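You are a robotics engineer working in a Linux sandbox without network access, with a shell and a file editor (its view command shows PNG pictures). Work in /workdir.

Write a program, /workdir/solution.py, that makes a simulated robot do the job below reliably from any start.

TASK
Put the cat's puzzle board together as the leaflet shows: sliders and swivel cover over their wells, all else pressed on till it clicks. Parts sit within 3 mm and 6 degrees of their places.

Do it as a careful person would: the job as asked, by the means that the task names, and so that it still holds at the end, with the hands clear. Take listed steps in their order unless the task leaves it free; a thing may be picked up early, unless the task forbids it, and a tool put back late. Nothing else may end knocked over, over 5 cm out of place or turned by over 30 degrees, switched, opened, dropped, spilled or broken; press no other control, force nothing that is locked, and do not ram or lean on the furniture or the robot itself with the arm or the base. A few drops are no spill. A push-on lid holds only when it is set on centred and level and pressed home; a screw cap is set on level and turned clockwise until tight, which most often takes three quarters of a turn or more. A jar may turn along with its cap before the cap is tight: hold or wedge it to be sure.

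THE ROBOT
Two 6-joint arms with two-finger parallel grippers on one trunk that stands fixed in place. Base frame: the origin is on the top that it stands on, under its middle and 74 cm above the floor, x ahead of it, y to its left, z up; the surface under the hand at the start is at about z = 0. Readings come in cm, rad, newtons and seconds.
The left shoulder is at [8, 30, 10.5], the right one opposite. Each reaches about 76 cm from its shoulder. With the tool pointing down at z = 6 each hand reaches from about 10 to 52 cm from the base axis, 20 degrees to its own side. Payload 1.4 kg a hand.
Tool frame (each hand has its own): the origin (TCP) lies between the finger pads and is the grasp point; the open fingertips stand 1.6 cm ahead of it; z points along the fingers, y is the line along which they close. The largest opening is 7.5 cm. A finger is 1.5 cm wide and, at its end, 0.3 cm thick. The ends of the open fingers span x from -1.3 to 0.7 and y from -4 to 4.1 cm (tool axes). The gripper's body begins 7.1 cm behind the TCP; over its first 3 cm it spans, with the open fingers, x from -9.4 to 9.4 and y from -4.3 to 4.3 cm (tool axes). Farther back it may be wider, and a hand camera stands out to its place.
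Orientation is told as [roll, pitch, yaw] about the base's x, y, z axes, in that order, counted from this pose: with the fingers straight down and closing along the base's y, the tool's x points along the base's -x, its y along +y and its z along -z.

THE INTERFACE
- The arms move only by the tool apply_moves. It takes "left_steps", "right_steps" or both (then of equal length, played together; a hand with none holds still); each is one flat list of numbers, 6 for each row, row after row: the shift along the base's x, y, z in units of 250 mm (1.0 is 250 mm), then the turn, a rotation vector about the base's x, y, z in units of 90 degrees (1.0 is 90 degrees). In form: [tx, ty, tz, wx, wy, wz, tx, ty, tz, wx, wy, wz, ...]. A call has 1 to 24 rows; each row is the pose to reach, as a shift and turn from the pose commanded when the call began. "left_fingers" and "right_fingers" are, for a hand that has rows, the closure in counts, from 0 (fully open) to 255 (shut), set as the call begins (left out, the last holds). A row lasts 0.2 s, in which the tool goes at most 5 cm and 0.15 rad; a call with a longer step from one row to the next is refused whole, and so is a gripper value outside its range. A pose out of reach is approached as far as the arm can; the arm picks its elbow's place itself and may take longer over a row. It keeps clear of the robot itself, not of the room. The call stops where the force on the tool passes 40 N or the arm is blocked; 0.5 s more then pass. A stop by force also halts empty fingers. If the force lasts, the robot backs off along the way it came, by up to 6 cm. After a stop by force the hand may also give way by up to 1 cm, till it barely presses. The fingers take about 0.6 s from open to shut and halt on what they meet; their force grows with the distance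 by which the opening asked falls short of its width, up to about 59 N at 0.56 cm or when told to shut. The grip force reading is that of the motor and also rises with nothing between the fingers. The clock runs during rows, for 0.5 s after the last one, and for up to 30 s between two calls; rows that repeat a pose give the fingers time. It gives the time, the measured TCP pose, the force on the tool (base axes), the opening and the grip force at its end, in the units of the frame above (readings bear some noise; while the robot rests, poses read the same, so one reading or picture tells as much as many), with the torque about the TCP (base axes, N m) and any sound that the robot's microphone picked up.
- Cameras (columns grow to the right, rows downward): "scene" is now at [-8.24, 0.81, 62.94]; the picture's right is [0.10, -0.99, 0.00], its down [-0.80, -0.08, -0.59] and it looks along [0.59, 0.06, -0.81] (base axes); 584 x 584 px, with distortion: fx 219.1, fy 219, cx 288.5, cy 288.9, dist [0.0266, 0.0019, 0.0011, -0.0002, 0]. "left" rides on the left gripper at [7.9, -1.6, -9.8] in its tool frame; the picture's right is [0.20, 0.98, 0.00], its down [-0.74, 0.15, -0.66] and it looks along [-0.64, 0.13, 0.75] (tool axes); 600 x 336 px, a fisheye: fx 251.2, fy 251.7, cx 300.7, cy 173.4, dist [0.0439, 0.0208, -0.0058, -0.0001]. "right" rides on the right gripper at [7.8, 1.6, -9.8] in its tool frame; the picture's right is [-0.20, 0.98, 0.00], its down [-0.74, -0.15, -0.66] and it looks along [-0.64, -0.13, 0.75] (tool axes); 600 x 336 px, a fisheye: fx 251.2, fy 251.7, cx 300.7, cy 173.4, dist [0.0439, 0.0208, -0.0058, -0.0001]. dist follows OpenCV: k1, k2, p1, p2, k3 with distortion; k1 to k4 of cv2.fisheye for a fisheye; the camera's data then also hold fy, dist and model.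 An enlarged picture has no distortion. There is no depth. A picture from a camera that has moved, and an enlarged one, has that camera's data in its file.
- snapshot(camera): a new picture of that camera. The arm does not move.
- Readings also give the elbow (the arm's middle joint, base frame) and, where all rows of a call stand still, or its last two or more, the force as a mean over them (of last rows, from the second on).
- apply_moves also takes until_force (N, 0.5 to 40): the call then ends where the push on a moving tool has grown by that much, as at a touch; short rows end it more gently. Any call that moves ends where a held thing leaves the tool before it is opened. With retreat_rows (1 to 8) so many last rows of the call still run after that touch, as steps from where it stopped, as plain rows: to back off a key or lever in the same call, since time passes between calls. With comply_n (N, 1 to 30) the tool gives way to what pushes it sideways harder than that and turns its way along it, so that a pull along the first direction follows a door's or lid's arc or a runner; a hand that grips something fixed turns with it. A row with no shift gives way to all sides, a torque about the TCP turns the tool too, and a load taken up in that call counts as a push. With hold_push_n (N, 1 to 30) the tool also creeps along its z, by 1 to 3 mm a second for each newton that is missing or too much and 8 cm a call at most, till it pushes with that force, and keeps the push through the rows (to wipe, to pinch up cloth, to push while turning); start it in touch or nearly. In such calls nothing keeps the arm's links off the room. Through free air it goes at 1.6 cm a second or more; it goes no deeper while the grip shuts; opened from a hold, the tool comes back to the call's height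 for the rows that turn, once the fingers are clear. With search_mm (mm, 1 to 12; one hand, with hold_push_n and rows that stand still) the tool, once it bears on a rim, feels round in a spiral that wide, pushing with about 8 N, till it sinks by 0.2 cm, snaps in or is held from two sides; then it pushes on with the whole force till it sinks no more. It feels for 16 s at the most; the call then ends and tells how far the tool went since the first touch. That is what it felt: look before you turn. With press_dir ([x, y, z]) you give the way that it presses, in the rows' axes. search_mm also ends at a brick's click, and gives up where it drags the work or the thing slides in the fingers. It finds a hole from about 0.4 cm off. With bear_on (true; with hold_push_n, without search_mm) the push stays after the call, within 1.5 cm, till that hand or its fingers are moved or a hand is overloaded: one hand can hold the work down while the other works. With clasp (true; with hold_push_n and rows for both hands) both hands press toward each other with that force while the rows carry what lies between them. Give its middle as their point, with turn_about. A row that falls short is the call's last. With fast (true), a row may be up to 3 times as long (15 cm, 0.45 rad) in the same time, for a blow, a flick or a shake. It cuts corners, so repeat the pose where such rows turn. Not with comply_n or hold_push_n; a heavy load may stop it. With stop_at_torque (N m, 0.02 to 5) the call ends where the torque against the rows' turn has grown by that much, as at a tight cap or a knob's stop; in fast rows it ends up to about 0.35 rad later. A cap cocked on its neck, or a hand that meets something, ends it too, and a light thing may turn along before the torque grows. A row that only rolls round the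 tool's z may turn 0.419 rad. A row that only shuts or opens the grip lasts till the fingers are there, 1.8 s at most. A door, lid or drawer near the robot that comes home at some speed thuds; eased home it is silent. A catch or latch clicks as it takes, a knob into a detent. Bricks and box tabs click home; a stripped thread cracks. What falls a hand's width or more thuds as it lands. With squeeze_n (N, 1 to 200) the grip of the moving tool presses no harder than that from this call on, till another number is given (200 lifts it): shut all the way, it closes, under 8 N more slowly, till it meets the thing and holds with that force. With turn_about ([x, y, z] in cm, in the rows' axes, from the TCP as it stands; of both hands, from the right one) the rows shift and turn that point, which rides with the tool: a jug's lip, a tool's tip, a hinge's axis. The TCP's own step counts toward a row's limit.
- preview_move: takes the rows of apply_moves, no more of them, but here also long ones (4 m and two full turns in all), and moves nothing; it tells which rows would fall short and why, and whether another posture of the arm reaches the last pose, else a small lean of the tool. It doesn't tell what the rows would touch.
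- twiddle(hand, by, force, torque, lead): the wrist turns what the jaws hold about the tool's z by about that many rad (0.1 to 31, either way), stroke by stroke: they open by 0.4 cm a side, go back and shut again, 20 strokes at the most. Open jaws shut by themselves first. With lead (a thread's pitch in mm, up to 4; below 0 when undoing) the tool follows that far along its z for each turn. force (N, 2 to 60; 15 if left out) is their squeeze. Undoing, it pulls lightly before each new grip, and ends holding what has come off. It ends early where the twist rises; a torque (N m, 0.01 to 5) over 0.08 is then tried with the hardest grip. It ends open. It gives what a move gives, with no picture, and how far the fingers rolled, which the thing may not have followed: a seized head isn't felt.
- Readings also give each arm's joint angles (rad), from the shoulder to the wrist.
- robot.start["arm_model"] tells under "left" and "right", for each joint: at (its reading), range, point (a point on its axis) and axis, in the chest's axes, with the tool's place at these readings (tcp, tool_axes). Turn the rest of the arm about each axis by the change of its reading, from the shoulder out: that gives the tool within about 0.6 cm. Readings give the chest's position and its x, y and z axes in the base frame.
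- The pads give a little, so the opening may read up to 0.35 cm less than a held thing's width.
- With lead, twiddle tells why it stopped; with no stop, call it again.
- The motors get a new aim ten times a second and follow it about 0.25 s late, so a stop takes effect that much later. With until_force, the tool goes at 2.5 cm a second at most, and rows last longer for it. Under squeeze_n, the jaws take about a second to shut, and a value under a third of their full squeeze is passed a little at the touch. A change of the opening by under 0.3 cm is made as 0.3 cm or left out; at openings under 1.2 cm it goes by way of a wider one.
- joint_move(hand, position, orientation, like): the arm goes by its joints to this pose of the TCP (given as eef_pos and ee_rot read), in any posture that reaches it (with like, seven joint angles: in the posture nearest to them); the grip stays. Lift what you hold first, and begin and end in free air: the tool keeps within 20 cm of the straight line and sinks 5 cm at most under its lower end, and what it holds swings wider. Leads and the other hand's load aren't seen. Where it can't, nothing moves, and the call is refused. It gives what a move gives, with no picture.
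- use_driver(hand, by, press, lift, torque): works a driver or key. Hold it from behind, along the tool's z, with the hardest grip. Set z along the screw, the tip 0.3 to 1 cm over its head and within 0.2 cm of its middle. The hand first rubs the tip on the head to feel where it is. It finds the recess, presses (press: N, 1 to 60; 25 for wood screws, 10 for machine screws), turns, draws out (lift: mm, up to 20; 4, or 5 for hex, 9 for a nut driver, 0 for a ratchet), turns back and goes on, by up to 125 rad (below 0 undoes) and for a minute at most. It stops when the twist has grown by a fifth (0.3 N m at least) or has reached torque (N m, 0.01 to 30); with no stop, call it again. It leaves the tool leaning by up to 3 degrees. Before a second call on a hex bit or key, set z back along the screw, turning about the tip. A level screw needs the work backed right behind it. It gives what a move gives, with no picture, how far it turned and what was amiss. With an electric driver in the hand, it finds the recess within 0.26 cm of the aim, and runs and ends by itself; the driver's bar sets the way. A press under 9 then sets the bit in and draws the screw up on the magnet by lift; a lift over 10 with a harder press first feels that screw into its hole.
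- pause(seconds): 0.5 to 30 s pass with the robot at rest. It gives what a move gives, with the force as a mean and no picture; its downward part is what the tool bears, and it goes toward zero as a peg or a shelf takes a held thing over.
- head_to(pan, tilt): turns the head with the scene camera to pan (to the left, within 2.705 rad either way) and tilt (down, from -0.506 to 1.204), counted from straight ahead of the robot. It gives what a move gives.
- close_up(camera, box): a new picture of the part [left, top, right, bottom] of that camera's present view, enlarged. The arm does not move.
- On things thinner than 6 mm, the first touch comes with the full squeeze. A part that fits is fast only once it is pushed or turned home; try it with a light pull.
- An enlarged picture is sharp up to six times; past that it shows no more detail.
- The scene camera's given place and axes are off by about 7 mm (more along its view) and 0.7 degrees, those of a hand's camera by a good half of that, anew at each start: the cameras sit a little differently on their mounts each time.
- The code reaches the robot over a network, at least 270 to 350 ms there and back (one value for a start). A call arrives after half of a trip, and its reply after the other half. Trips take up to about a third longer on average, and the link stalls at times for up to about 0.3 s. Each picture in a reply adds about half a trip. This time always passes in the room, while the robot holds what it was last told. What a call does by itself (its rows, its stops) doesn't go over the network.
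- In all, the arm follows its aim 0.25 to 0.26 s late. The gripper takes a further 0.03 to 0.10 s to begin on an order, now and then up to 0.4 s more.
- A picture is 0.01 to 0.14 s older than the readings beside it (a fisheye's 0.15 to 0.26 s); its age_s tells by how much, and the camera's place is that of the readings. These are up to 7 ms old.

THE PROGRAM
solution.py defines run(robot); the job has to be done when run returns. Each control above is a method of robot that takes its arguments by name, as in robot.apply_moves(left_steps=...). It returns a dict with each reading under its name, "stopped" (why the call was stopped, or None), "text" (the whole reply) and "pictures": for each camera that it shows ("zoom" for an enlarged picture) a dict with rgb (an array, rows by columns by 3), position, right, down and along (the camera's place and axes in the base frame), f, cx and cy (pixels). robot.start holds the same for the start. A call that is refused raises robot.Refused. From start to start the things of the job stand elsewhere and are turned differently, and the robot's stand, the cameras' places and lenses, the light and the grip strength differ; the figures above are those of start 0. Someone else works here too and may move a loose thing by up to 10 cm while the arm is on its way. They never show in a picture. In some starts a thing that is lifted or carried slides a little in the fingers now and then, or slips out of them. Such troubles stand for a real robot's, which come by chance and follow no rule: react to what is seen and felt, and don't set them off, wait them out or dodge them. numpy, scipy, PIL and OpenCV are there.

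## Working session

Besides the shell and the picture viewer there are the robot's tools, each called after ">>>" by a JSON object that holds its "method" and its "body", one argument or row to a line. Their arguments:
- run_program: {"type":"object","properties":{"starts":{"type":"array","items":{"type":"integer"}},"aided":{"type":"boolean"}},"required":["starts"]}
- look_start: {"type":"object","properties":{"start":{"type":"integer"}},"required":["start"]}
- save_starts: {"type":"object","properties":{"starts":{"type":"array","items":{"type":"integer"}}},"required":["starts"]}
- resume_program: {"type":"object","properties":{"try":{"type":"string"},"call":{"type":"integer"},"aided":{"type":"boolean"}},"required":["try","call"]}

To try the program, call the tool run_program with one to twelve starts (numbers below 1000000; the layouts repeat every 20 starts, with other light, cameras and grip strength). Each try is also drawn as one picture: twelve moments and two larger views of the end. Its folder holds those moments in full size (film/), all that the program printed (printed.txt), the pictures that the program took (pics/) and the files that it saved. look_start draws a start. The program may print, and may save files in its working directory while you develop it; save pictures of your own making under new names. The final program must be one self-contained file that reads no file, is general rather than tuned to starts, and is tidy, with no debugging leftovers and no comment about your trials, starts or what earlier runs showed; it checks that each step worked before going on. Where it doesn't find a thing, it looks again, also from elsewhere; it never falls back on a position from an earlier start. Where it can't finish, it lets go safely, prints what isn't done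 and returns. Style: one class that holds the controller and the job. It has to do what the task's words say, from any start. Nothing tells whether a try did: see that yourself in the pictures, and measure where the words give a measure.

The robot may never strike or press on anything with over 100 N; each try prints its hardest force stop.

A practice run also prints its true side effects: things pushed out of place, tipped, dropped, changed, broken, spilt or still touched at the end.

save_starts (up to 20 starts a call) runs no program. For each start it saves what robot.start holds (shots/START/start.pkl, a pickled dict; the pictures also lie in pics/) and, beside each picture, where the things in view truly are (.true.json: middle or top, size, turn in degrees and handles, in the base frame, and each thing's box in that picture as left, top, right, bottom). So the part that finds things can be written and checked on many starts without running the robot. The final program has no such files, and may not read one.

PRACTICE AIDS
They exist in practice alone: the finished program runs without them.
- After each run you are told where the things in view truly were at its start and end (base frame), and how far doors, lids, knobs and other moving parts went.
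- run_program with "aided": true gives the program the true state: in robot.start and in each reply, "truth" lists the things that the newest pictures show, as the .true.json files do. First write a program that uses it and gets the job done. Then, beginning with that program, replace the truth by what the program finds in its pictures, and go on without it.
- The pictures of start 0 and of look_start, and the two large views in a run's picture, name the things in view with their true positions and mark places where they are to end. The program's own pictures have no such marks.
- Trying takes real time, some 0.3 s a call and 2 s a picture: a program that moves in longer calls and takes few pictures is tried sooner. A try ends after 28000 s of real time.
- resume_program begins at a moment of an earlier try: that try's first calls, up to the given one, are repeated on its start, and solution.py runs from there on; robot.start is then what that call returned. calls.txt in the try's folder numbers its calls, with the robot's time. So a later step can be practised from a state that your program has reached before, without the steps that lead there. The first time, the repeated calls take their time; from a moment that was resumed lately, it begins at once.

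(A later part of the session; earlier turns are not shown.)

```bash
cd /workdir; ./lg 016_start6 309 350 | grep -v "^ \|white\|scan" | cut -c1-130;  ./lg 016_start6 406 449 | grep -v "^ \|white\|scan\|hold" | cut -c1-130
```

```text
[309|699] locate right black match 0.89 share 1.00 surprise [0.7 0.6 2.2] mm [0.1 -1. -1.2] deg
[310|702] at grasp [-0.5 1.1 13.8] mm [-0.2 0.2 0.3] deg None [0.2, -0.6, 1.3]
[311|704] at grasp [1.5 -0.8 0.6] mm [0.2 -0.1 -0.2] deg None [1.9, 0.4, -0.3]
[312|705] gripped pin cap 1.98
[314|707] locate right black match 0.92 share 0.83 surprise [0.1 -0.4 1.1] mm [-0.2 -1.1 0.7] deg
[318|715] hold m0.84 [0.1 -0. -0.1] mm [0. -0. 0.] deg
[318|715] off [2.8 -0.8 35.5] mm [0.4 -0.5 -0. ] deg in base [13.89 -6.97 5.74]
[321|718] hold m0.84 [0. 0. -0.1] mm [0. -0. 0.] deg
[321|718] off [0.3 -0.5 21.6] mm [0.2 -0.2 -0. ] deg in base [13.86 -7.2 4.36]
[324|721] hold m0.84 [0. 0. -0.1] mm [-0. 0. -0.] deg
[324|721] off [-0.2 0.8 13.3] mm [-0.1 -0.2 0. ] deg in base [13.72 -7.24 3.53]
[325|725] lowered [-0.5 1. 6.9] mm [1.3 1.4 -0.9] deg [3.0, -7.1, 11.8]
[327|725] hold m0.87 [0. 0. -0.1] mm [-0. -0. -0.] deg
[327|725] off [-0.1 0.8 8.1] mm [1.2 1.5 -0. ] deg in base [13.74 -7.19 3.01]
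[330|727] hold m0.86 [0. 0. -0.1] mm [-0. -0. -0.] deg
[330|727] off [0.6 -0.6 18.3] mm [-1.2 -1.2 0. ] deg in base [13.84 -7.18 4.03]
[333|730] hold m0.85 [0. 0. -0.] mm [-0. 0. -0.] deg
[333|730] off [-0.4 0.7 21.2] mm [-0.2 -0. 0. ] deg in base [13.73 -7.25 4.32]
[336|733] hold m0.85 [0. 0. -0.] mm [-0. 0. -0.] deg
[336|733] off [-0.9 -0.5 14.9] mm [-0.1 -0.1 0. ] deg in base [13.85 -7.3 3.69]
[337|736] lowered [-0.7 0.7 1.1] mm [0.8 0.6 -0.3] deg [-2.4, -0.2, 2.9]
[339|736] hold m0.83 [-0. 0. -0.] mm [-0. -0. -0.] deg
[339|736] off [-0.1 0.1 1.8] mm [0.7 0.7 -0. ] deg in base [13.8 -7.2 2.38]
[343|741] askew m0.92 [0.2 0.3 2. ] mm [-0.2 -0.2 -0.2] deg level m0.96
[343|741] measure pin cap m0.96 [0.1 0.2 0.3] mm [-0.1 -0.1 0.3] deg
[343|741] approach [1.2 0. ]
[349|754] said: heard: snap
[349|754] press [0.2 -0.4 -1.2] mm [0.2 -0.5 0.1] deg [3.0, 3.2, 16.0] 0.0
[350|756] DONE pin cap
[406|879] locate left teal match 0.94 share 1.00 surprise [-1.1 -0. 0.8] mm [-0. 0.5 0.4] deg
[407|882] at grasp [0.4 0.3 15.1] mm [0.2 -0.1 0.1] deg None [-2.6, -0.7, -0.7]
[408|884] at grasp [0.5 -0.9 0.5] mm [-0.1 0.4 -0.4] deg None [-1.0, -0.9, 1.2]
[409|885] gripped teal pot 4.63
[411|887] locate left teal match 0.97 share 0.96 surprise [-0.1 0. -0.4] mm [0.2 -0.1 -1.5] deg
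[415|895] off [-1.9 -2.4 35.6] mm [-0.7 -0.1 0. ] deg in base [-12.32 7. 6.55]
[418|898] off [-0.3 -1.8 20.2] mm [0.2 0.4 0. ] deg in base [-12.32 7.19 5.02]
[421|900] off [0.7 0.3 13. ] mm [0.1 0.1 0. ] deg in base [-12.52 7.27 4.3 ]
[422|904] lowered [1.3 1. 6.6] mm [0.9 -0.6 -0.4] deg [-1.8, -2.6, 8.1]
[424|904] off [0.7 0.6 7.8] mm [0.9 -0.7 -0. ] deg in base [-12.52 7.24 3.78]
[427|907] off [-0.8 0.8 20.3] mm [-0.6 0.3 0. ] deg in base [-12.62 7.14 5.04]
[430|909] off [-0.2 0.6 21.4] mm [-0.4 0.3 0. ] deg in base [-12.58 7.19 5.14]
[433|912] off [0.4 0.4 13.7] mm [-0.2 0.1 0. ] deg in base [-12.55 7.24 4.37]
[434|916] lowered [1.5 0.5 1.4] mm [0.4 0. 0.1] deg [-2.7, 2.7, 0.2]
[436|916] off [0.7 0.1 1.4] mm [0.3 0. -0. ] deg in base [-12.5 7.27 3.14]
[440|920] askew m0.95 [0.2 0.2 1.6] mm [-0.3 -0.1 -0.2] deg level m0.95
[440|920] measure teal pot m0.95 [0.1 0.7 1.3] mm [0.1 0. -0.2] deg
[440|920] approach [0.6 inf]
[446|934] press [2.3 -0.7 -0.2] mm [-0.4 -1.1 -0.1] deg [-1.6, 0.3, 16.8] 1.4
[447|936] press [2. -0.3 -1.9] mm [-0.4 -1.3 -0. ] deg [-4.3, 1.3, 23.0] 1.4
[448|938] said: heard: snap
[448|938] press [1.5 -1.7 -6.4] mm [-0.4 -1. -0.4] deg [-5.7, 2.1, 26.7] 1.38
[449|940] DONE teal pot
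```

```bash
cd /workdir && wc -l src/* && cat build.sh offall.sh
```

```text
  218 src/a_geom.py
  151 src/b_shapes.py
  252 src/c_vis.py
   78 src/d_arm.py
  278 src/e_find.py
  844 src/f_job.py
   42 src/z_dev.py
 1863 total
#!/bin/bash
# ./build.sh        -> development solution.py;   ./build.sh final -> final one
cd /workdir
if [ "$1" = final ]; then cat src/[a-f]_*.py | grep -v '#D$' | python3 -c "import sys,re;print(re.sub(r'\n{4,}','\n\n\n',sys.stdin.read()),end='')" > solution.py
else cat src/[a-f]_*.py src/z_dev.py > solution.py; fi
python3 -m py_compile solution.py && wc -l solution.py
(OMP_NUM_THREADS=1 python3 off.py 0 1 2 3 4 5 6 7 8 9 > v/o1.txt 2>&1 &  OMP_NUM_THREADS=1 python3 off.py 10 11 12 13 14 15 16 17 18 19 > v/o2.txt 2>&1; wait); cat v/o1.txt v/o2.txt | grep '^plan\|^time\|Error\|line\|^sag' | awk '/^time/{printf "\n%d: ", n++;next} /^sag/{s=$0;sub(/.*err /,"",s);gsub(/[][]/,"",s);split(s,e," ");d=sqrt(e[1]^2+e[2]^2+e[3]^2);next} /^plan/{for(i=1;i<=NF;i++){if($i=="best")b=$(i+1)};printf "%s%s%s ", substr($2,1,2), (b>3?b:""), (d>.9?"!" sprintf("%.1f",d):"");next}{print}'
```

```bash
cd /workdir && cat src/f_job.py | head -480
```

```text
# ---------------------------------------------------------------- the controller and the job

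ROW_UNITS = np.array([25, 25, 25, 90 * DEG, 90 * DEG, 90 * DEG])
PARKED, TUCKED = np.array([1.8, 0.05, 1.55, 1.42, 0, 0]), np.array([0, 0.1, 1.4, 1.2, 0, 0])
# The spread of an arm's errors: its foot's pose, its joints' zeros, its camera's pose on the hand.
ERRORS = np.r_[0.7, 0.7, 0.5, 0.012, 0.012, 0.015, np.full(6, 0.025), np.full(3, 0.35), np.full(3, 0.007)]
HOVER, TRIES = 4.5, 12


class PuzzleJob:
    """Finds the parts, turns them upright where need be, and seats them on the base."""

    def __init__(self, robot):
        self.robot, self.steps, self.loose = robot, leaflet_steps(), []
        self.base = self.leaflet = self.scene = None
        self.boards, self.gains, self.arms, self.clicked = [], {}, [], False
        self.misses, self.fumbles = [], []
        for hand in ("left", "right"):
            self.arms.append(Record(hand=hand, build=build_of(robot.start, hand), errors=np.zeros(18), held=None,
                                    cov=np.diag(ERRORS ** 2), parked=False, calibrated=False))
        self.note(robot.start)
        for arm in self.arms:
            arm.lens = view_of(robot.start["pictures"][arm.hand])
            arm.mount = inv(forward(arm.build, arm.q)) @ arm.lens.T
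            camera = arm.mount[:3, 3]
            arm.bulk = np.vstack([skin(PALM, 2.4), skin(HEEL, 2.4), camera + [1.3, 0, -1.5] + box(*[-1.5, 1.5] * 3),
                                  np.linspace([1.5, 0, -10], camera + [0, 0, -2], 4)])
        self.finger = skin(finger_shape(0), 1.3)

    # ---- moving

    def note(self, reply):
        for arm in self.arms:
            R = Rotation.from_euler("xyz", reply[arm.hand + "_ee_rot"]).as_matrix() @ DOWN
            arm.q = inverse(arm.build, pose(R, reply[arm.hand + "_eef_pos"]))
            arm.opening = reply[arm.hand + "_gripper_width"]
        return reply

    def listen(self, reply):
        heard = " ".join(line for line in reply["text"].splitlines() if line.startswith("heard"))
        self.clicked |= "snap" in heard or "click" in heard
        return reply

    def tool(self, arm, errors=None):
        return flawed(arm.build, arm.errors if errors is None else errors, arm.q)

    def joints(self, arm, tools):
        return inverse(arm.build, inv(footing(arm.build, arm.errors)) @ tools) - arm.errors[6:12]

    def send(self, arm, rows, opening=None, **options):
        """Plays rows (twists from where the hand is), and sets the fingers' opening as they begin."""
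        if opening is not None:
            options[arm.hand + "_fingers"] = int(np.clip(255 * (1 - opening / 7.5), 0, 255))
        options[arm.hand + "_steps"] = (np.asarray(rows) / ROW_UNITS).ravel().tolist()
        arm.parked = False
        reply = self.note(self.listen(self.robot.apply_moves(**options)))
        if arm.held and arm.opening < arm.held.width - 0.6:
            name, arm.held = arm.held.kind.name, None
            raise RuntimeError(f"the {name} slipped out")
        return reply

    def follow(self, arm, path, opening=None):
        """Goes through joint angles, a row each; being stopped on the way is a setback."""
        path = np.vstack([path, path[-1]])
        for chunk in np.array_split(path, -(-len(path) // 22)):
            rows = twist_to(forward(arm.build, arm.q), forward(arm.build, chunk))
            steps = np.linalg.norm(np.diff(rows, axis=0, prepend=0).reshape(-1, 2, 3), axis=2)
            reply = self.send(arm, rows, opening, fast=bool((steps > [4.9, 0.148]).any()))
            if reply["stopped"]:
                raise RuntimeError(f"the {arm.hand} arm was stopped: {reply['stopped']}")

    def line(self, arm, T, pace=1.2, aim_first=False, **options):
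        """Takes the tool straight to a pose, at a pace in cm a row; with aim_first, all but its height early."""
        twist = twist_to(forward(arm.build, arm.q), forward(arm.build, self.joints(arm, T)))
        count = int(min(max(np.linalg.norm(twist[:3]) / pace, np.linalg.norm(twist[3:]) / 0.08), 20)) + 1
        rows = np.outer(np.r_[np.arange(1, count + 1) / count, 1], twist)
        if aim_first and np.linalg.norm(twist[3:]) < 0.1 and np.linalg.norm(twist[:2]) < 1:
            rows[:, [0, 1, 3, 4, 5]] = twist[[0, 1, 3, 4, 5]]
            rows = np.vstack([rows[0] * [1, 1, 0.4, 1, 1, 1], rows])
        return self.send(arm, rows, **options)

    def grip(self, arm, opening):
        self.send(arm, np.zeros((1, 6)), opening)

    def rise(self, arm, height):
        """Lifts the hand, straight up as far as the joints allow, else by the shoulder."""
        T = shift(height * Z) @ self.tool(arm)
        if self.leeway(arm, self.joints(arm, T)) < 0:
            T = flawed(arm.build, arm.errors, self.raised(arm, arm.q, height))
        self.line(arm, T)

    def raised(self, arm, q, height):
        reach = np.linalg.norm((forward(arm.build, q)[:3, 3] - arm.build.foot)[:2])
        return q - [0, min(height / reach, 0.5), 0, 0, 0, 0]

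    def spaced(self, arm, corners):
        """Joint angles along the lines through the corners, a row apart and easing at each corner."""
        path, pace = [], np.array([3.0, 0.12] if arm.held else [4.2, 0.13])
        for a, b in zip(corners, corners[1:]):
            tools = forward(arm.build, np.linspace(a, b, 9))
            rate = np.linalg.norm(twist_to(tools[:-1], tools[1:]).reshape(-1, 2, 3), axis=2) / pace
            count = int(8 * rate.max()) + 1
            marks = np.cumsum(np.r_[0.4, np.ones(count), 0.4])
            path.append(a + np.outer(marks / marks[-1], b - a))
        return np.vstack(path)

    def travel(self, arm, goal, opening=None):
        """Goes to joint angles, with the other arm out of the way."""
        self.park(self.arms[arm is self.arms[0]])
        self.route(arm, goal, opening)

    def route(self, arm, goal, opening):
        """Goes to joint angles by the first of several routes that keeps clear, else by the clearest."""
        points = self.hand_points(arm, max(arm.opening, opening or 0))
        if arm.held:
            points = np.vstack([points, apply(arm.held.T, arm.held.kind.skin[::3])])
        ends, solids, routes = np.array([arm.q, goal]), self.fixtures(arm) + self.solids(self.loose), []
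        tucked = [q * [1, 0, 0, 0, 0, 1] + TUCKED for q in ends]
        for height, detour in ((0, []), (4, []), (9, []), (7, tucked)):
            lifted = [self.raised(arm, q, height) for q in ends]
            path = self.spaced(arm, [arm.q, lifted[0], *detour, lifted[1], goal] if height else ends)
            room = gap(apply(flawed(arm.build, arm.errors, path), points), solids).min(1)
            room = np.minimum(room, elbow_room(arm.build, path, points) + 1.2)
            from_end = np.minimum(np.arange(len(path)), np.arange(len(path))[::-1])
            routes.append(((room - np.minimum(0.6 + 0.5 * from_end, 2.2)).min(), path))
            if routes[-1][0] > 0:
                break
        log("travel", arm.hand, [round(r[0], 1) for r in routes], len(path))  #D
        self.follow(arm, max(routes, key=lambda route: route[0])[1], opening)

    def park(self, arm):
        if not arm.parked:
            self.route(arm, PARKED * [arm.build.side, 1, 1, 1, 1, 1], 7.5)
            arm.parked = True

    # ---- what is in the way

    def solids(self, parts):
        return [(part.kind.shape, part.T) for part in parts]

    def seated(self):
        return [(step.kind.shape, self.base @ step.end) for step in self.steps if step.done]

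    def ground(self):
        return [] if self.base is None else [(BASE, self.base)] + [(BOARD, T) for T in self.boards]

    def fixtures(self, arm):
        posts = [(POST, shift(p)) for p in [np.zeros(3)] + [other.build.foot for other in self.arms]]
        return posts + self.ground() + self.seated() + ([] if self.leaflet is None else [(LEAFLET, self.leaflet)])

    def hand_points(self, arm, opening):
        return np.vstack([self.finger + np.outer(np.sign(self.finger[:, 1] + 1e-9), [0, opening / 2, 0]),
                          self.finger[self.finger[:, 1] == 0] - [0, opening / 2, 0], arm.bulk])

    def leeway(self, arm, q):
        """How far joint angles are from the joints' limits, and the elbow from being straight."""
        low, high = arm.build.limits.T
        return np.minimum(np.minimum(q - low, high - q).min(-1), (q[..., 2] - 0.5) / 3)

    def effort(self, arm, tools, opening, loose, hover=HOVER, margin=0.25):
        """How awkward tool poses are (inf: not possible), and the poses, raised till the fingertips are clear."""
        shape, tools = tools.shape[:-2], tools.reshape(-1, 4, 4).copy()
        lean = np.arccos(np.clip(-tools[:, 2, 2], -1, 1))
        cost = np.where(lean < 66 * DEG, (lean / (45 * DEG)) ** 2, np.inf)
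        points, fixtures = self.hand_points(arm, opening), self.fixtures(arm)
        for height in (hover, 0):
            k = np.flatnonzero(cost < np.inf)
            if len(k):
                q = self.joints(arm, shift(height * Z) @ tools[k])
                room = self.leeway(arm, q)
                cost[k] += np.where(room > 0.015, 50 * np.minimum(room - 0.13, 0) ** 2 + 0.04 * q[:, 5] ** 2, np.inf)
                folded = (room > 0.015) & (q[:, 2] > 1.9)
                room = elbow_room(arm.build, q[folded], points)
                cost[k[folded]] += np.where(room > -0.4, 0.4 * np.minimum(room - 2.2, 0) ** 2, np.inf)
        k = np.flatnonzero(cost < np.inf)
        if len(k):
            wanted = margin + np.minimum(0.06 * (1.6 - points[:, 2]), 0.55)
            lift = np.clip(margin - gap(apply(tools[k], points[points[:, 2] > 1.5]), fixtures, 1).min(1), 0, 0.7)
            tools[k, 2, 3] += lift
            cloud = apply(tools[k], points)
            lack = (wanted - gap(cloud, fixtures, margin + 1)).max(1)
            unsure = loose + [(FRINGE, T) for T in self.boards]
            crowding = np.maximum(wanted + 0.15 - gap(cloud, unsure, margin + 1, table=False), 0).max(1)
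            cost[k] += np.where(lack > 0.12, np.inf, 0.5 * lift + np.maximum(lack + 0.4, 0) + 6 * crowding)
        return cost.reshape(shape), tools.reshape(shape + (4, 4))

    # ---- seeing

    def picture(self, camera, lens=None, points=None):
        """A view from a camera; given its whole view (lens) and points, an enlarged view of these."""
        if lens is None:
            picture = self.listen(self.robot.snapshot(camera=camera))["pictures"][camera]
        else:
            size, uv = np.array(lens.image.shape[1::-1]), pixels(lens, points)
            low, high = np.clip(uv.min(0), 0, size), np.clip(uv.max(0), 0, size)
            half = np.clip((high - low).max() / 2, 45, size.min() / 2)
            centre = np.clip((low + high) / 2, half, size - half)
            frame = [int(edge) for edge in np.r_[centre - half, centre + half]]
            picture = self.listen(self.robot.close_up(camera=camera, box=frame))["pictures"]["zoom"]
        return Record(pic=DEV.pic, **vars(view_of(picture, self.gains.get(camera, 1.0))))  #D
        return view_of(picture, self.gains.get(camera, 1.0))

    def balance(self, camera, view, base):
        """Takes the camera's white balance from the base's top."""
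        points = apply(base, grid((-15, 15), (-3, 4), 0, 1).reshape(-1, 3))
        white = np.median(sample(view.image, pixels(view, points[in_sight(view, points, ())])), 0)
        view.image *= white.mean() / white
        self.gains[camera] = self.gains.get(camera, 1.0) * white.mean() / white

    def eye(self, arm, errors=None):
        errors = arm.errors if errors is None else errors
        return self.tool(arm, errors) @ arm.mount @ moved(np.eye(4), errors[12:])

    def hand_view(self, arm, point=None, radius=0.0):
        """A view from the hand's camera, whole or enlarged round a point."""
        arm.lens.T = self.eye(arm)
        if point is None:
            view = self.picture(arm.hand)
        else:
            view = self.picture(arm.hand, arm.lens, point + circle(radius, n=8) @ arm.lens.T[:3, :3].T)
        arm.q = inverse(arm.build, view.T @ inv(arm.mount))
        view.T, view.slack = self.eye(arm), 0.1
        return view

    def in_front(self, arm):
        """What the hand's camera has before it: the fingers, the palm and what they hold."""
        tool = self.tool(arm)
        held = [(arm.held.kind.shape, tool @ arm.held.T, 0.35)] if arm.held else []
        return [(finger_shape(arm.opening), tool, 0.12), (PALM, tool, 0.2)] + held

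    def locate(self, arm, view, shape, T, cov, others, carried=False, rough=False, least=0.6):
        """Fits a thing in a hand's view, and learns from the surprise how the arm errs."""
        def appears(errors):
            place = self.tool(arm, errors) @ inv(self.tool(arm)) @ T if carried else T
            return view.T @ inv(self.eye(arm, errors)) @ place

        J = np.column_stack([twist_to(T, appears(arm.errors + step)) for step in 1e-4 * np.eye(18)]) / 1e-4
        cov = cov + J @ (arm.cov + np.diag(np.r_[np.zeros(6), np.full(6, 0.003), np.zeros(6)] ** 2)) @ J.T
        found = fit(view, shape, T, cov, others, count=260)
        for k, doubt in enumerate([np.zeros(6)] + (doubts(cov) if rough else [])):
            if found.match < 0.8 or rough and k == 0:
                second = fit(view, shape, T, cov, others, rough_fit(view, shape, moved(T, doubt), cov, others), 0.6, 260)
                found = max(found, fit(view, shape, T, cov, others, second.T, 0.4, 260), key=lambda f: f.match)
        found.ok = found.match > least
        keep(view, [(shape, found.T)], others, (shape.colour, T, cov, found, arm.q, arm.hand, carried))  #D
        log("locate", arm.hand, shape.colour, "match %.2f share %.2f" % (found.match, found.share), "surprise", tw(T, found.T))  #D
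        if found.match > (0.7 if shape is BASE else 0.8):
            stiff, link = np.linalg.inv(cov), arm.cov @ J.T
            arm.errors = arm.errors + link @ stiff @ twist_to(T, found.T)
            arm.cov = arm.cov - link @ (stiff - stiff @ found.cov @ stiff) @ link.T + np.diag((0.004 * ERRORS) ** 2)
            found.T, view.T = self.eye(arm) @ inv(view.T) @ found.T, self.eye(arm)
        return found

    def base_seen(self, arm, view, hiding=(), rough=False):
        """The base's pose as the hand sees it from where it is."""
        others = self.in_front(arm) + [(*s, 0.25) for s in self.seated() + self.solids(self.loose) + list(hiding)]
        found = self.locate(arm, view, BASE, self.base, spread([0.04, 0.04, 0.01], [0.03, 0.03, 0.1]), others,
                            rough=rough, least=0.7 if rough else 0.6)
        if not found.ok:
            raise RuntimeError("the base isn't seen where it was")
        return found.T

    def look_at(self, arm, point, heading=0.0):
        """Brings the hand's camera over a point, if it can, with its wrist turned near a heading."""
        toward = np.arctan2(*(point - arm.build.foot)[1::-1])
        spins = np.arange(-90, 91, 30) * DEG
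        R = (about(Z, toward) @ about(Y, np.arange(-60, 11, 10) * DEG))[:, None] @ about(Z, spins) @ DOWN
        tools = pose(R, point - R @ [0.5, 0, 10.5])
        cost, tools = self.effort(arm, tools, 6.0, self.solids(self.loose), 0, 2.0)
        cost += (spins - heading) ** 2
        if cost.min() < np.inf:
            self.travel(arm, self.joints(arm, tools.reshape(-1, 4, 4)[cost.argmin()]), 6.0)
        return cost.min() < np.inf

    def calibrate(self, arm):
        """Learns the arm's errors from views of the base, and its camera's place from the fingers."""
        if arm.calibrated:
            return
        good = 0
        for u, v, heading in ((5, 0, 0), (9, 2, 1.2), (2, -3, -1.2), (11, -4, 0), (0, 0, 0.6), (7, 3, -0.6)):
            if good == 3 or not self.look_at(arm, apply(self.base, [[-u * arm.build.side, v, 0]])[0], heading):
                continue
            view = self.hand_view(arm)
            if arm.hand not in self.gains:
                self.balance(arm.hand, view, self.base)
            for _ in range(2 - good):
                self.locate(arm, view, finger_shape(arm.opening, False), self.tool(arm), spread(0.03, 0.1),
                            [(solid([box(-9, 2, -9, 9, -8, -3.6)]), self.tool(arm), 0)], True, True, 0.5)
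            try:
                self.balance(arm.hand, view, self.base_seen(arm, view, rough=True))
                good += 1
            except RuntimeError:
                continue
        log("errors", arm.hand, (arm.errors / ERRORS).round(1))  #D
        if good < 2:
            raise RuntimeError(f"the {arm.hand} hand doesn't find the base")
        arm.calibrated = True

    def scene_view(self, ys, xs=(8, 60)):
        view = self.picture("scene", self.scene.lens, box(*xs, *ys, 0, 5))
        view.T, view.slack = self.scene.fix @ view.T, 0.5
        return view

    def find_base(self):
        """Parks the arms and finds the base from the head's camera; at first sight it shows how that camera errs.

        Gives an enlarged view of the base, and the solids with which the arms hide things.
        """
        for arm in self.arms:
            self.park(arm)
        hidden = [part for arm in self.arms for part in links(arm.build, arm.q) + self.in_front(arm)]
        lens = self.picture("scene")
        first, fix = self.scene is None, np.eye(4) if self.scene is None else self.scene.fix
        lens.T = fix @ lens.T
        self.scene = Record(lens=lens, fix=fix)
        T, _ = sweep(overhead(lens, hidden, BASE_TOP), "white", outline(17, 11.8), (18, 50), (-24, 24),
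                     np.arange(-120, -59, 3) * DEG)
        if first:
            self.balance("scene", lens, T)
        view = self.scene_view(T[1, 3] + np.array([-22, 22]), T[0, 3] + np.array([-16, 16]))
        cov = spread(1.0, [1, 1, 3]) if first else spread([0.6, 0.6, 0.02], [0.05, 0.05, 3])
        others = hidden + [(shape, T @ inv(self.base) @ S, 0.5) for shape, S in self.seated()]
        found = fit(view, BASE, T, cov, others, rough_fit(view, BASE, T, cov, others), 0.6)
        found = fit(view, BASE, T, cov, others, found.T, 0.2)
        log("base", "match %.2f" % found.match, None if first else tw(self.base, found.T))  #D
        if found.match < 0.6:
            if first:
                self.scene, self.gains = None, {}
                self.robot.head_to(pan=0.2 * np.sin(self.steps[0].tries), tilt=0.95)
            raise RuntimeError("the base isn't found")
        self.base = pose(about(Z, np.arctan2(found.T[1, 0], found.T[0, 0])), [*found.T[:2, 3], BASE_TOP])
        if first:
            self.scene.fix = self.base @ inv(found.T)
            lens.T, view.T = self.scene.fix @ lens.T, self.scene.fix @ view.T
        return view, hidden

    def survey(self):
        """Looks over the table from the head's camera."""
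        middle, hidden = self.find_base()
        (x, y), others = self.base[:2, 3], hidden + [(BASE, self.base, 0.6)]
        self.leaflet = shift(-0.5 * X) @ sweep(overhead(self.scene.lens, others, 0), "white", [(0, 21), (0, -21)],
                                               (x + 11, 68), (y - 20, y + 20), np.arange(-12, 13, 1.5) * DEG)[0]
        sides = [self.scene_view(sorted([y + 12 * side, 62 * side])) for side in (1, -1)]
        others.append((LEAFLET, self.leaflet, 0.5))
        self.boards = [sweep(overhead(view, others, BOARD_TOP), "wood", outline(12, 10), (20, 50),
                             sorted([y + 24 * side, y + 45 * side]), np.arange(-9, 10) * DEG)[0]
                       for view, side in zip(sides, (1, -1))]
        for view in [middle] + sides:
            self.scan(view, hidden)

    def scan(self, view, hidden):
        """Brings the list of loose parts up to date with what a view shows."""
        needed = [step.kind for step in self.steps if not step.done]
        kinds = list({kind.name: kind for kind in needed}.values())
        others = hidden + [(LEAFLET, self.leaflet, 0.3)] + [(*s, 0.4) for s in self.seated()]
        parts = [old for old in self.loose if in_sight(view, apply(old.T, old.kind.skin), others).mean() < 0.8]
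        fresh = find_parts(view, kinds, others, self.ground(), self.loose)
        keep(view, self.solids(fresh), others, ("scan", [k.name for k in kinds], self.ground()))  #D
        log("scan", *[f"\n    {p.kind.name} {middle_of(p.kind.shape, p.T).round(1)} tilt {angle(p.T[:3, 2], Z) / DEG:.0f} m{p.match:.2f} sh{p.share:.2f} sc{p.score:.2f} ld{p.lead:.2f} {p.checks} {versus(self, p)}" for p in fresh])  #D
        for part in parts + fresh:
            part.trust = part.score * (0.5 + 0.5 * part.share) - 0.25 * self.missed(part.kind, part.at)
        self.loose = []
        for part in sorted(parts + fresh, key=lambda p: -p.trust):
            same = [other for other in self.loose if other.kind is part.kind]
            if len(same) < sum(kind is part.kind for kind in needed) \
                    and all(np.linalg.norm(other.at - part.at) > 1.5 for other in same):
                self.loose.append(part)

    def of_kind(self, kind, near):
        return sorted((part for part in self.loose if part.kind is kind), key=lambda p: np.linalg.norm(p.at - near))

    def missed(self, kind, point):
        """How often a close look at a point has failed to lead to a part of a kind."""
        return sum(other is kind and np.linalg.norm(at - point) < 2 for other, at in self.misses)

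    def visit(self, point, heading=0.0):
        """Brings the nearest hand's camera that can get there over a point; gives its arm."""
        for arm in sorted(self.arms, key=lambda arm: np.linalg.norm(point - arm.build.foot) + 10 * arm.parked):
            self.calibrate(arm)
            if self.look_at(arm, point, heading):
                return arm
        raise RuntimeError("a place is out of the hands' sight")

    def inspect(self, kind, point):
        """The part of a kind near a point, as a hand's camera shows it from two or three sides; or None."""
        self.misses.append((kind, point))
        for look, heading in enumerate(np.roll([1.05, -1.05, 0], 1 - self.missed(kind, point))):
            arm = self.visit(point, heading)
            for radius in (kind.shape.radius + 5, 0):
                self.scan(self.hand_view(arm, point if radius else None, radius), self.in_front(arm))
                near = [part for part in self.of_kind(kind, point) if np.linalg.norm(part.at - point) < 3]
                if near:
                    break
            else:
                return None
            point = near[0].at
            if look and near[0].lead > 0.07:
                break
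        self.misses.pop()
        return near[0]

    def search(self, kind):
        """Looks for a part that isn't on the list: from the head, then from the hands."""
        self.survey()
        for side in (1, -1):
            for x, y in ((15, 45), (30, 50), (46, 44), (46, 26), (28, 32), (18, 14), (38, 5)):
                if not self.of_kind(kind, Z):
                    arm = self.visit(np.array([x, y * side, 1.0]))
                    self.scan(self.hand_view(arm), self.in_front(arm))
        if not self.of_kind(kind, Z):
            raise RuntimeError(f"no {kind.name} is found")

    # ---- planning

    def holds(self, kind, T, loose, slants=1):
        """For each arm and hold, the effort of having a part at T, and the tool's best pose and slant for that."""
        if not kind.order and abs(T[2, 2]) < 0.999:
            level = unit(np.cross(Z, T[:3, 2]))
            T = pose(np.c_[np.cross(level, T[:3, 2]), level, T[:3, 2]], T[:3, 3])
        grasps = (T @ kind.grasps[:, :, None] @ SLANTS[:slants]).reshape(len(kind.grasps), -1, 4, 4)
        slant = np.arange(grasps.shape[1]) % slants
        cost, tools = map(np.array, zip(*(self.effort(arm, grasps, kind.opening, loose) for arm in self.arms)))
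        cost += 4.0 * (slant > 0)
        best = cost.argmin(-1)
        tools = np.take_along_axis(tools, best[..., None, None, None], 2)[:, :, 0]
        return Record(T=T, cost=cost.min(-1), tools=tools, slant=SLANTS[slant[best]])

    def free_spots(self, kind, near, loose):
        """A few level places with room all round, where a part may be set down."""
        spots = grid((18, 50), (self.boards[1][1, 3] - 8, self.boards[0][1, 3] + 8), 0, 2.0).reshape(-1, 3)
        rim = spots[:, None] + np.vstack([circle(r, n=12) for r in np.array([0.5, 1]) * (kind.shape.radius + 0.8)])
        tops = np.zeros(rim.shape[:2])
        for shape, T in self.ground():
            tops[distance(shape, apply(inv(T), rim + 0.4 * Z), 1) < 0] = T[2, 3]
        spots[:, 2] = tops[:, 0]
        solids = loose + [(LEAFLET, self.leaflet), (BASE, self.base)] + self.seated()
        room = gap(spots + 1.5 * Z, solids, 12, table=False) - kind.shape.radius
        level = (np.ptp(tops, axis=1) == 0) & (spots[:, 2] < BASE_TOP)
        room = np.where(level & (np.linalg.norm(spots, axis=1) > 25), room, -1)
        merit, chosen = np.minimum(room, 6) - 0.05 * np.linalg.norm(spots - near, axis=1), []
        for k in np.argsort(-merit):
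            if room[k] > 1.5 and len(chosen) < 14 and all(np.linalg.norm(spots[k] - c) > 7 for c in chosen):
                chosen.append(spots[k])
        return chosen

    def stopovers(self, kind, spot):
        """Poses in which a part may be set down at a spot: upright, or lying with its top toward an arm."""
        turns = about(Z, np.arange(0, 360 / kind.order, 30) * DEG) if kind.order else [np.eye(3)]
        if not kind.order:
            foot = min((arm.build.foot for arm in self.arms), key=lambda p: np.linalg.norm(p - spot))
            lying = kind.rests[1]
            toward = np.arctan2(*(foot - spot)[1::-1]) - np.arctan2(lying[1, 2], lying[0, 2])
            turns = [*turns, *about(Z, toward + np.array([0, 1, -1])) @ lying]
        return [pose(R, spot - R @ kind.shape.middle * [1, 1, 0] - Z * (kind.shape.points @ R[2]).min()) for R in turns]

    def plan(self, part, seat):
        """The first move of the easiest way to seat a part: its effort, arm, tool pose, slant and stopover."""
        kind, loose = part.kind, self.solids(other for other in self.loose if other is not part)
        drop = (settle(kind, part.T, -Z, self.ground()) - part.T)[:3, 3]
        sag = shift(drop * (abs(drop[2]) < 0.6))
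        log("sag", drop[2].round(2), part.at, versus(self, part))  #D
        here, there = self.holds(kind, sag @ part.T, loose, len(SLANTS)), self.holds(kind, seat, loose)
        first = here.cost + [[0.5 * arm.parked] for arm in self.arms]
        for tool in self.fumbles:
            if np.linalg.norm(tool[:3, 3] - part.at) < 3.5:
                first += 3 * (np.abs(here.tools[..., :3, 1] @ tool[:3, 1]) > 0.9)
                first += 1.5 * (here.tools[..., :3, 2] @ tool[:3, 2] > 0.98)
        last = np.where(-there.tools[..., 2, 2] < np.cos(42 * DEG), np.inf, 2 * there.cost)
        total, stops = (first + last)[None], [None]
        if total.min() > 3.5:
            ways = [self.holds(kind, T, loose) for spot in self.free_spots(kind, part.at, loose)
                    for T in self.stopovers(kind, spot)]
            if ways:
                costs = np.array([way.cost for way in ways])
                onward = 2.5 + (costs + last).min((1, 2))
                between = 2.5 + (costs[:, None] + costs).min((2, 3))
                for _ in range(2):
                    onward = np.minimum(onward, (between + onward).min(1))
```

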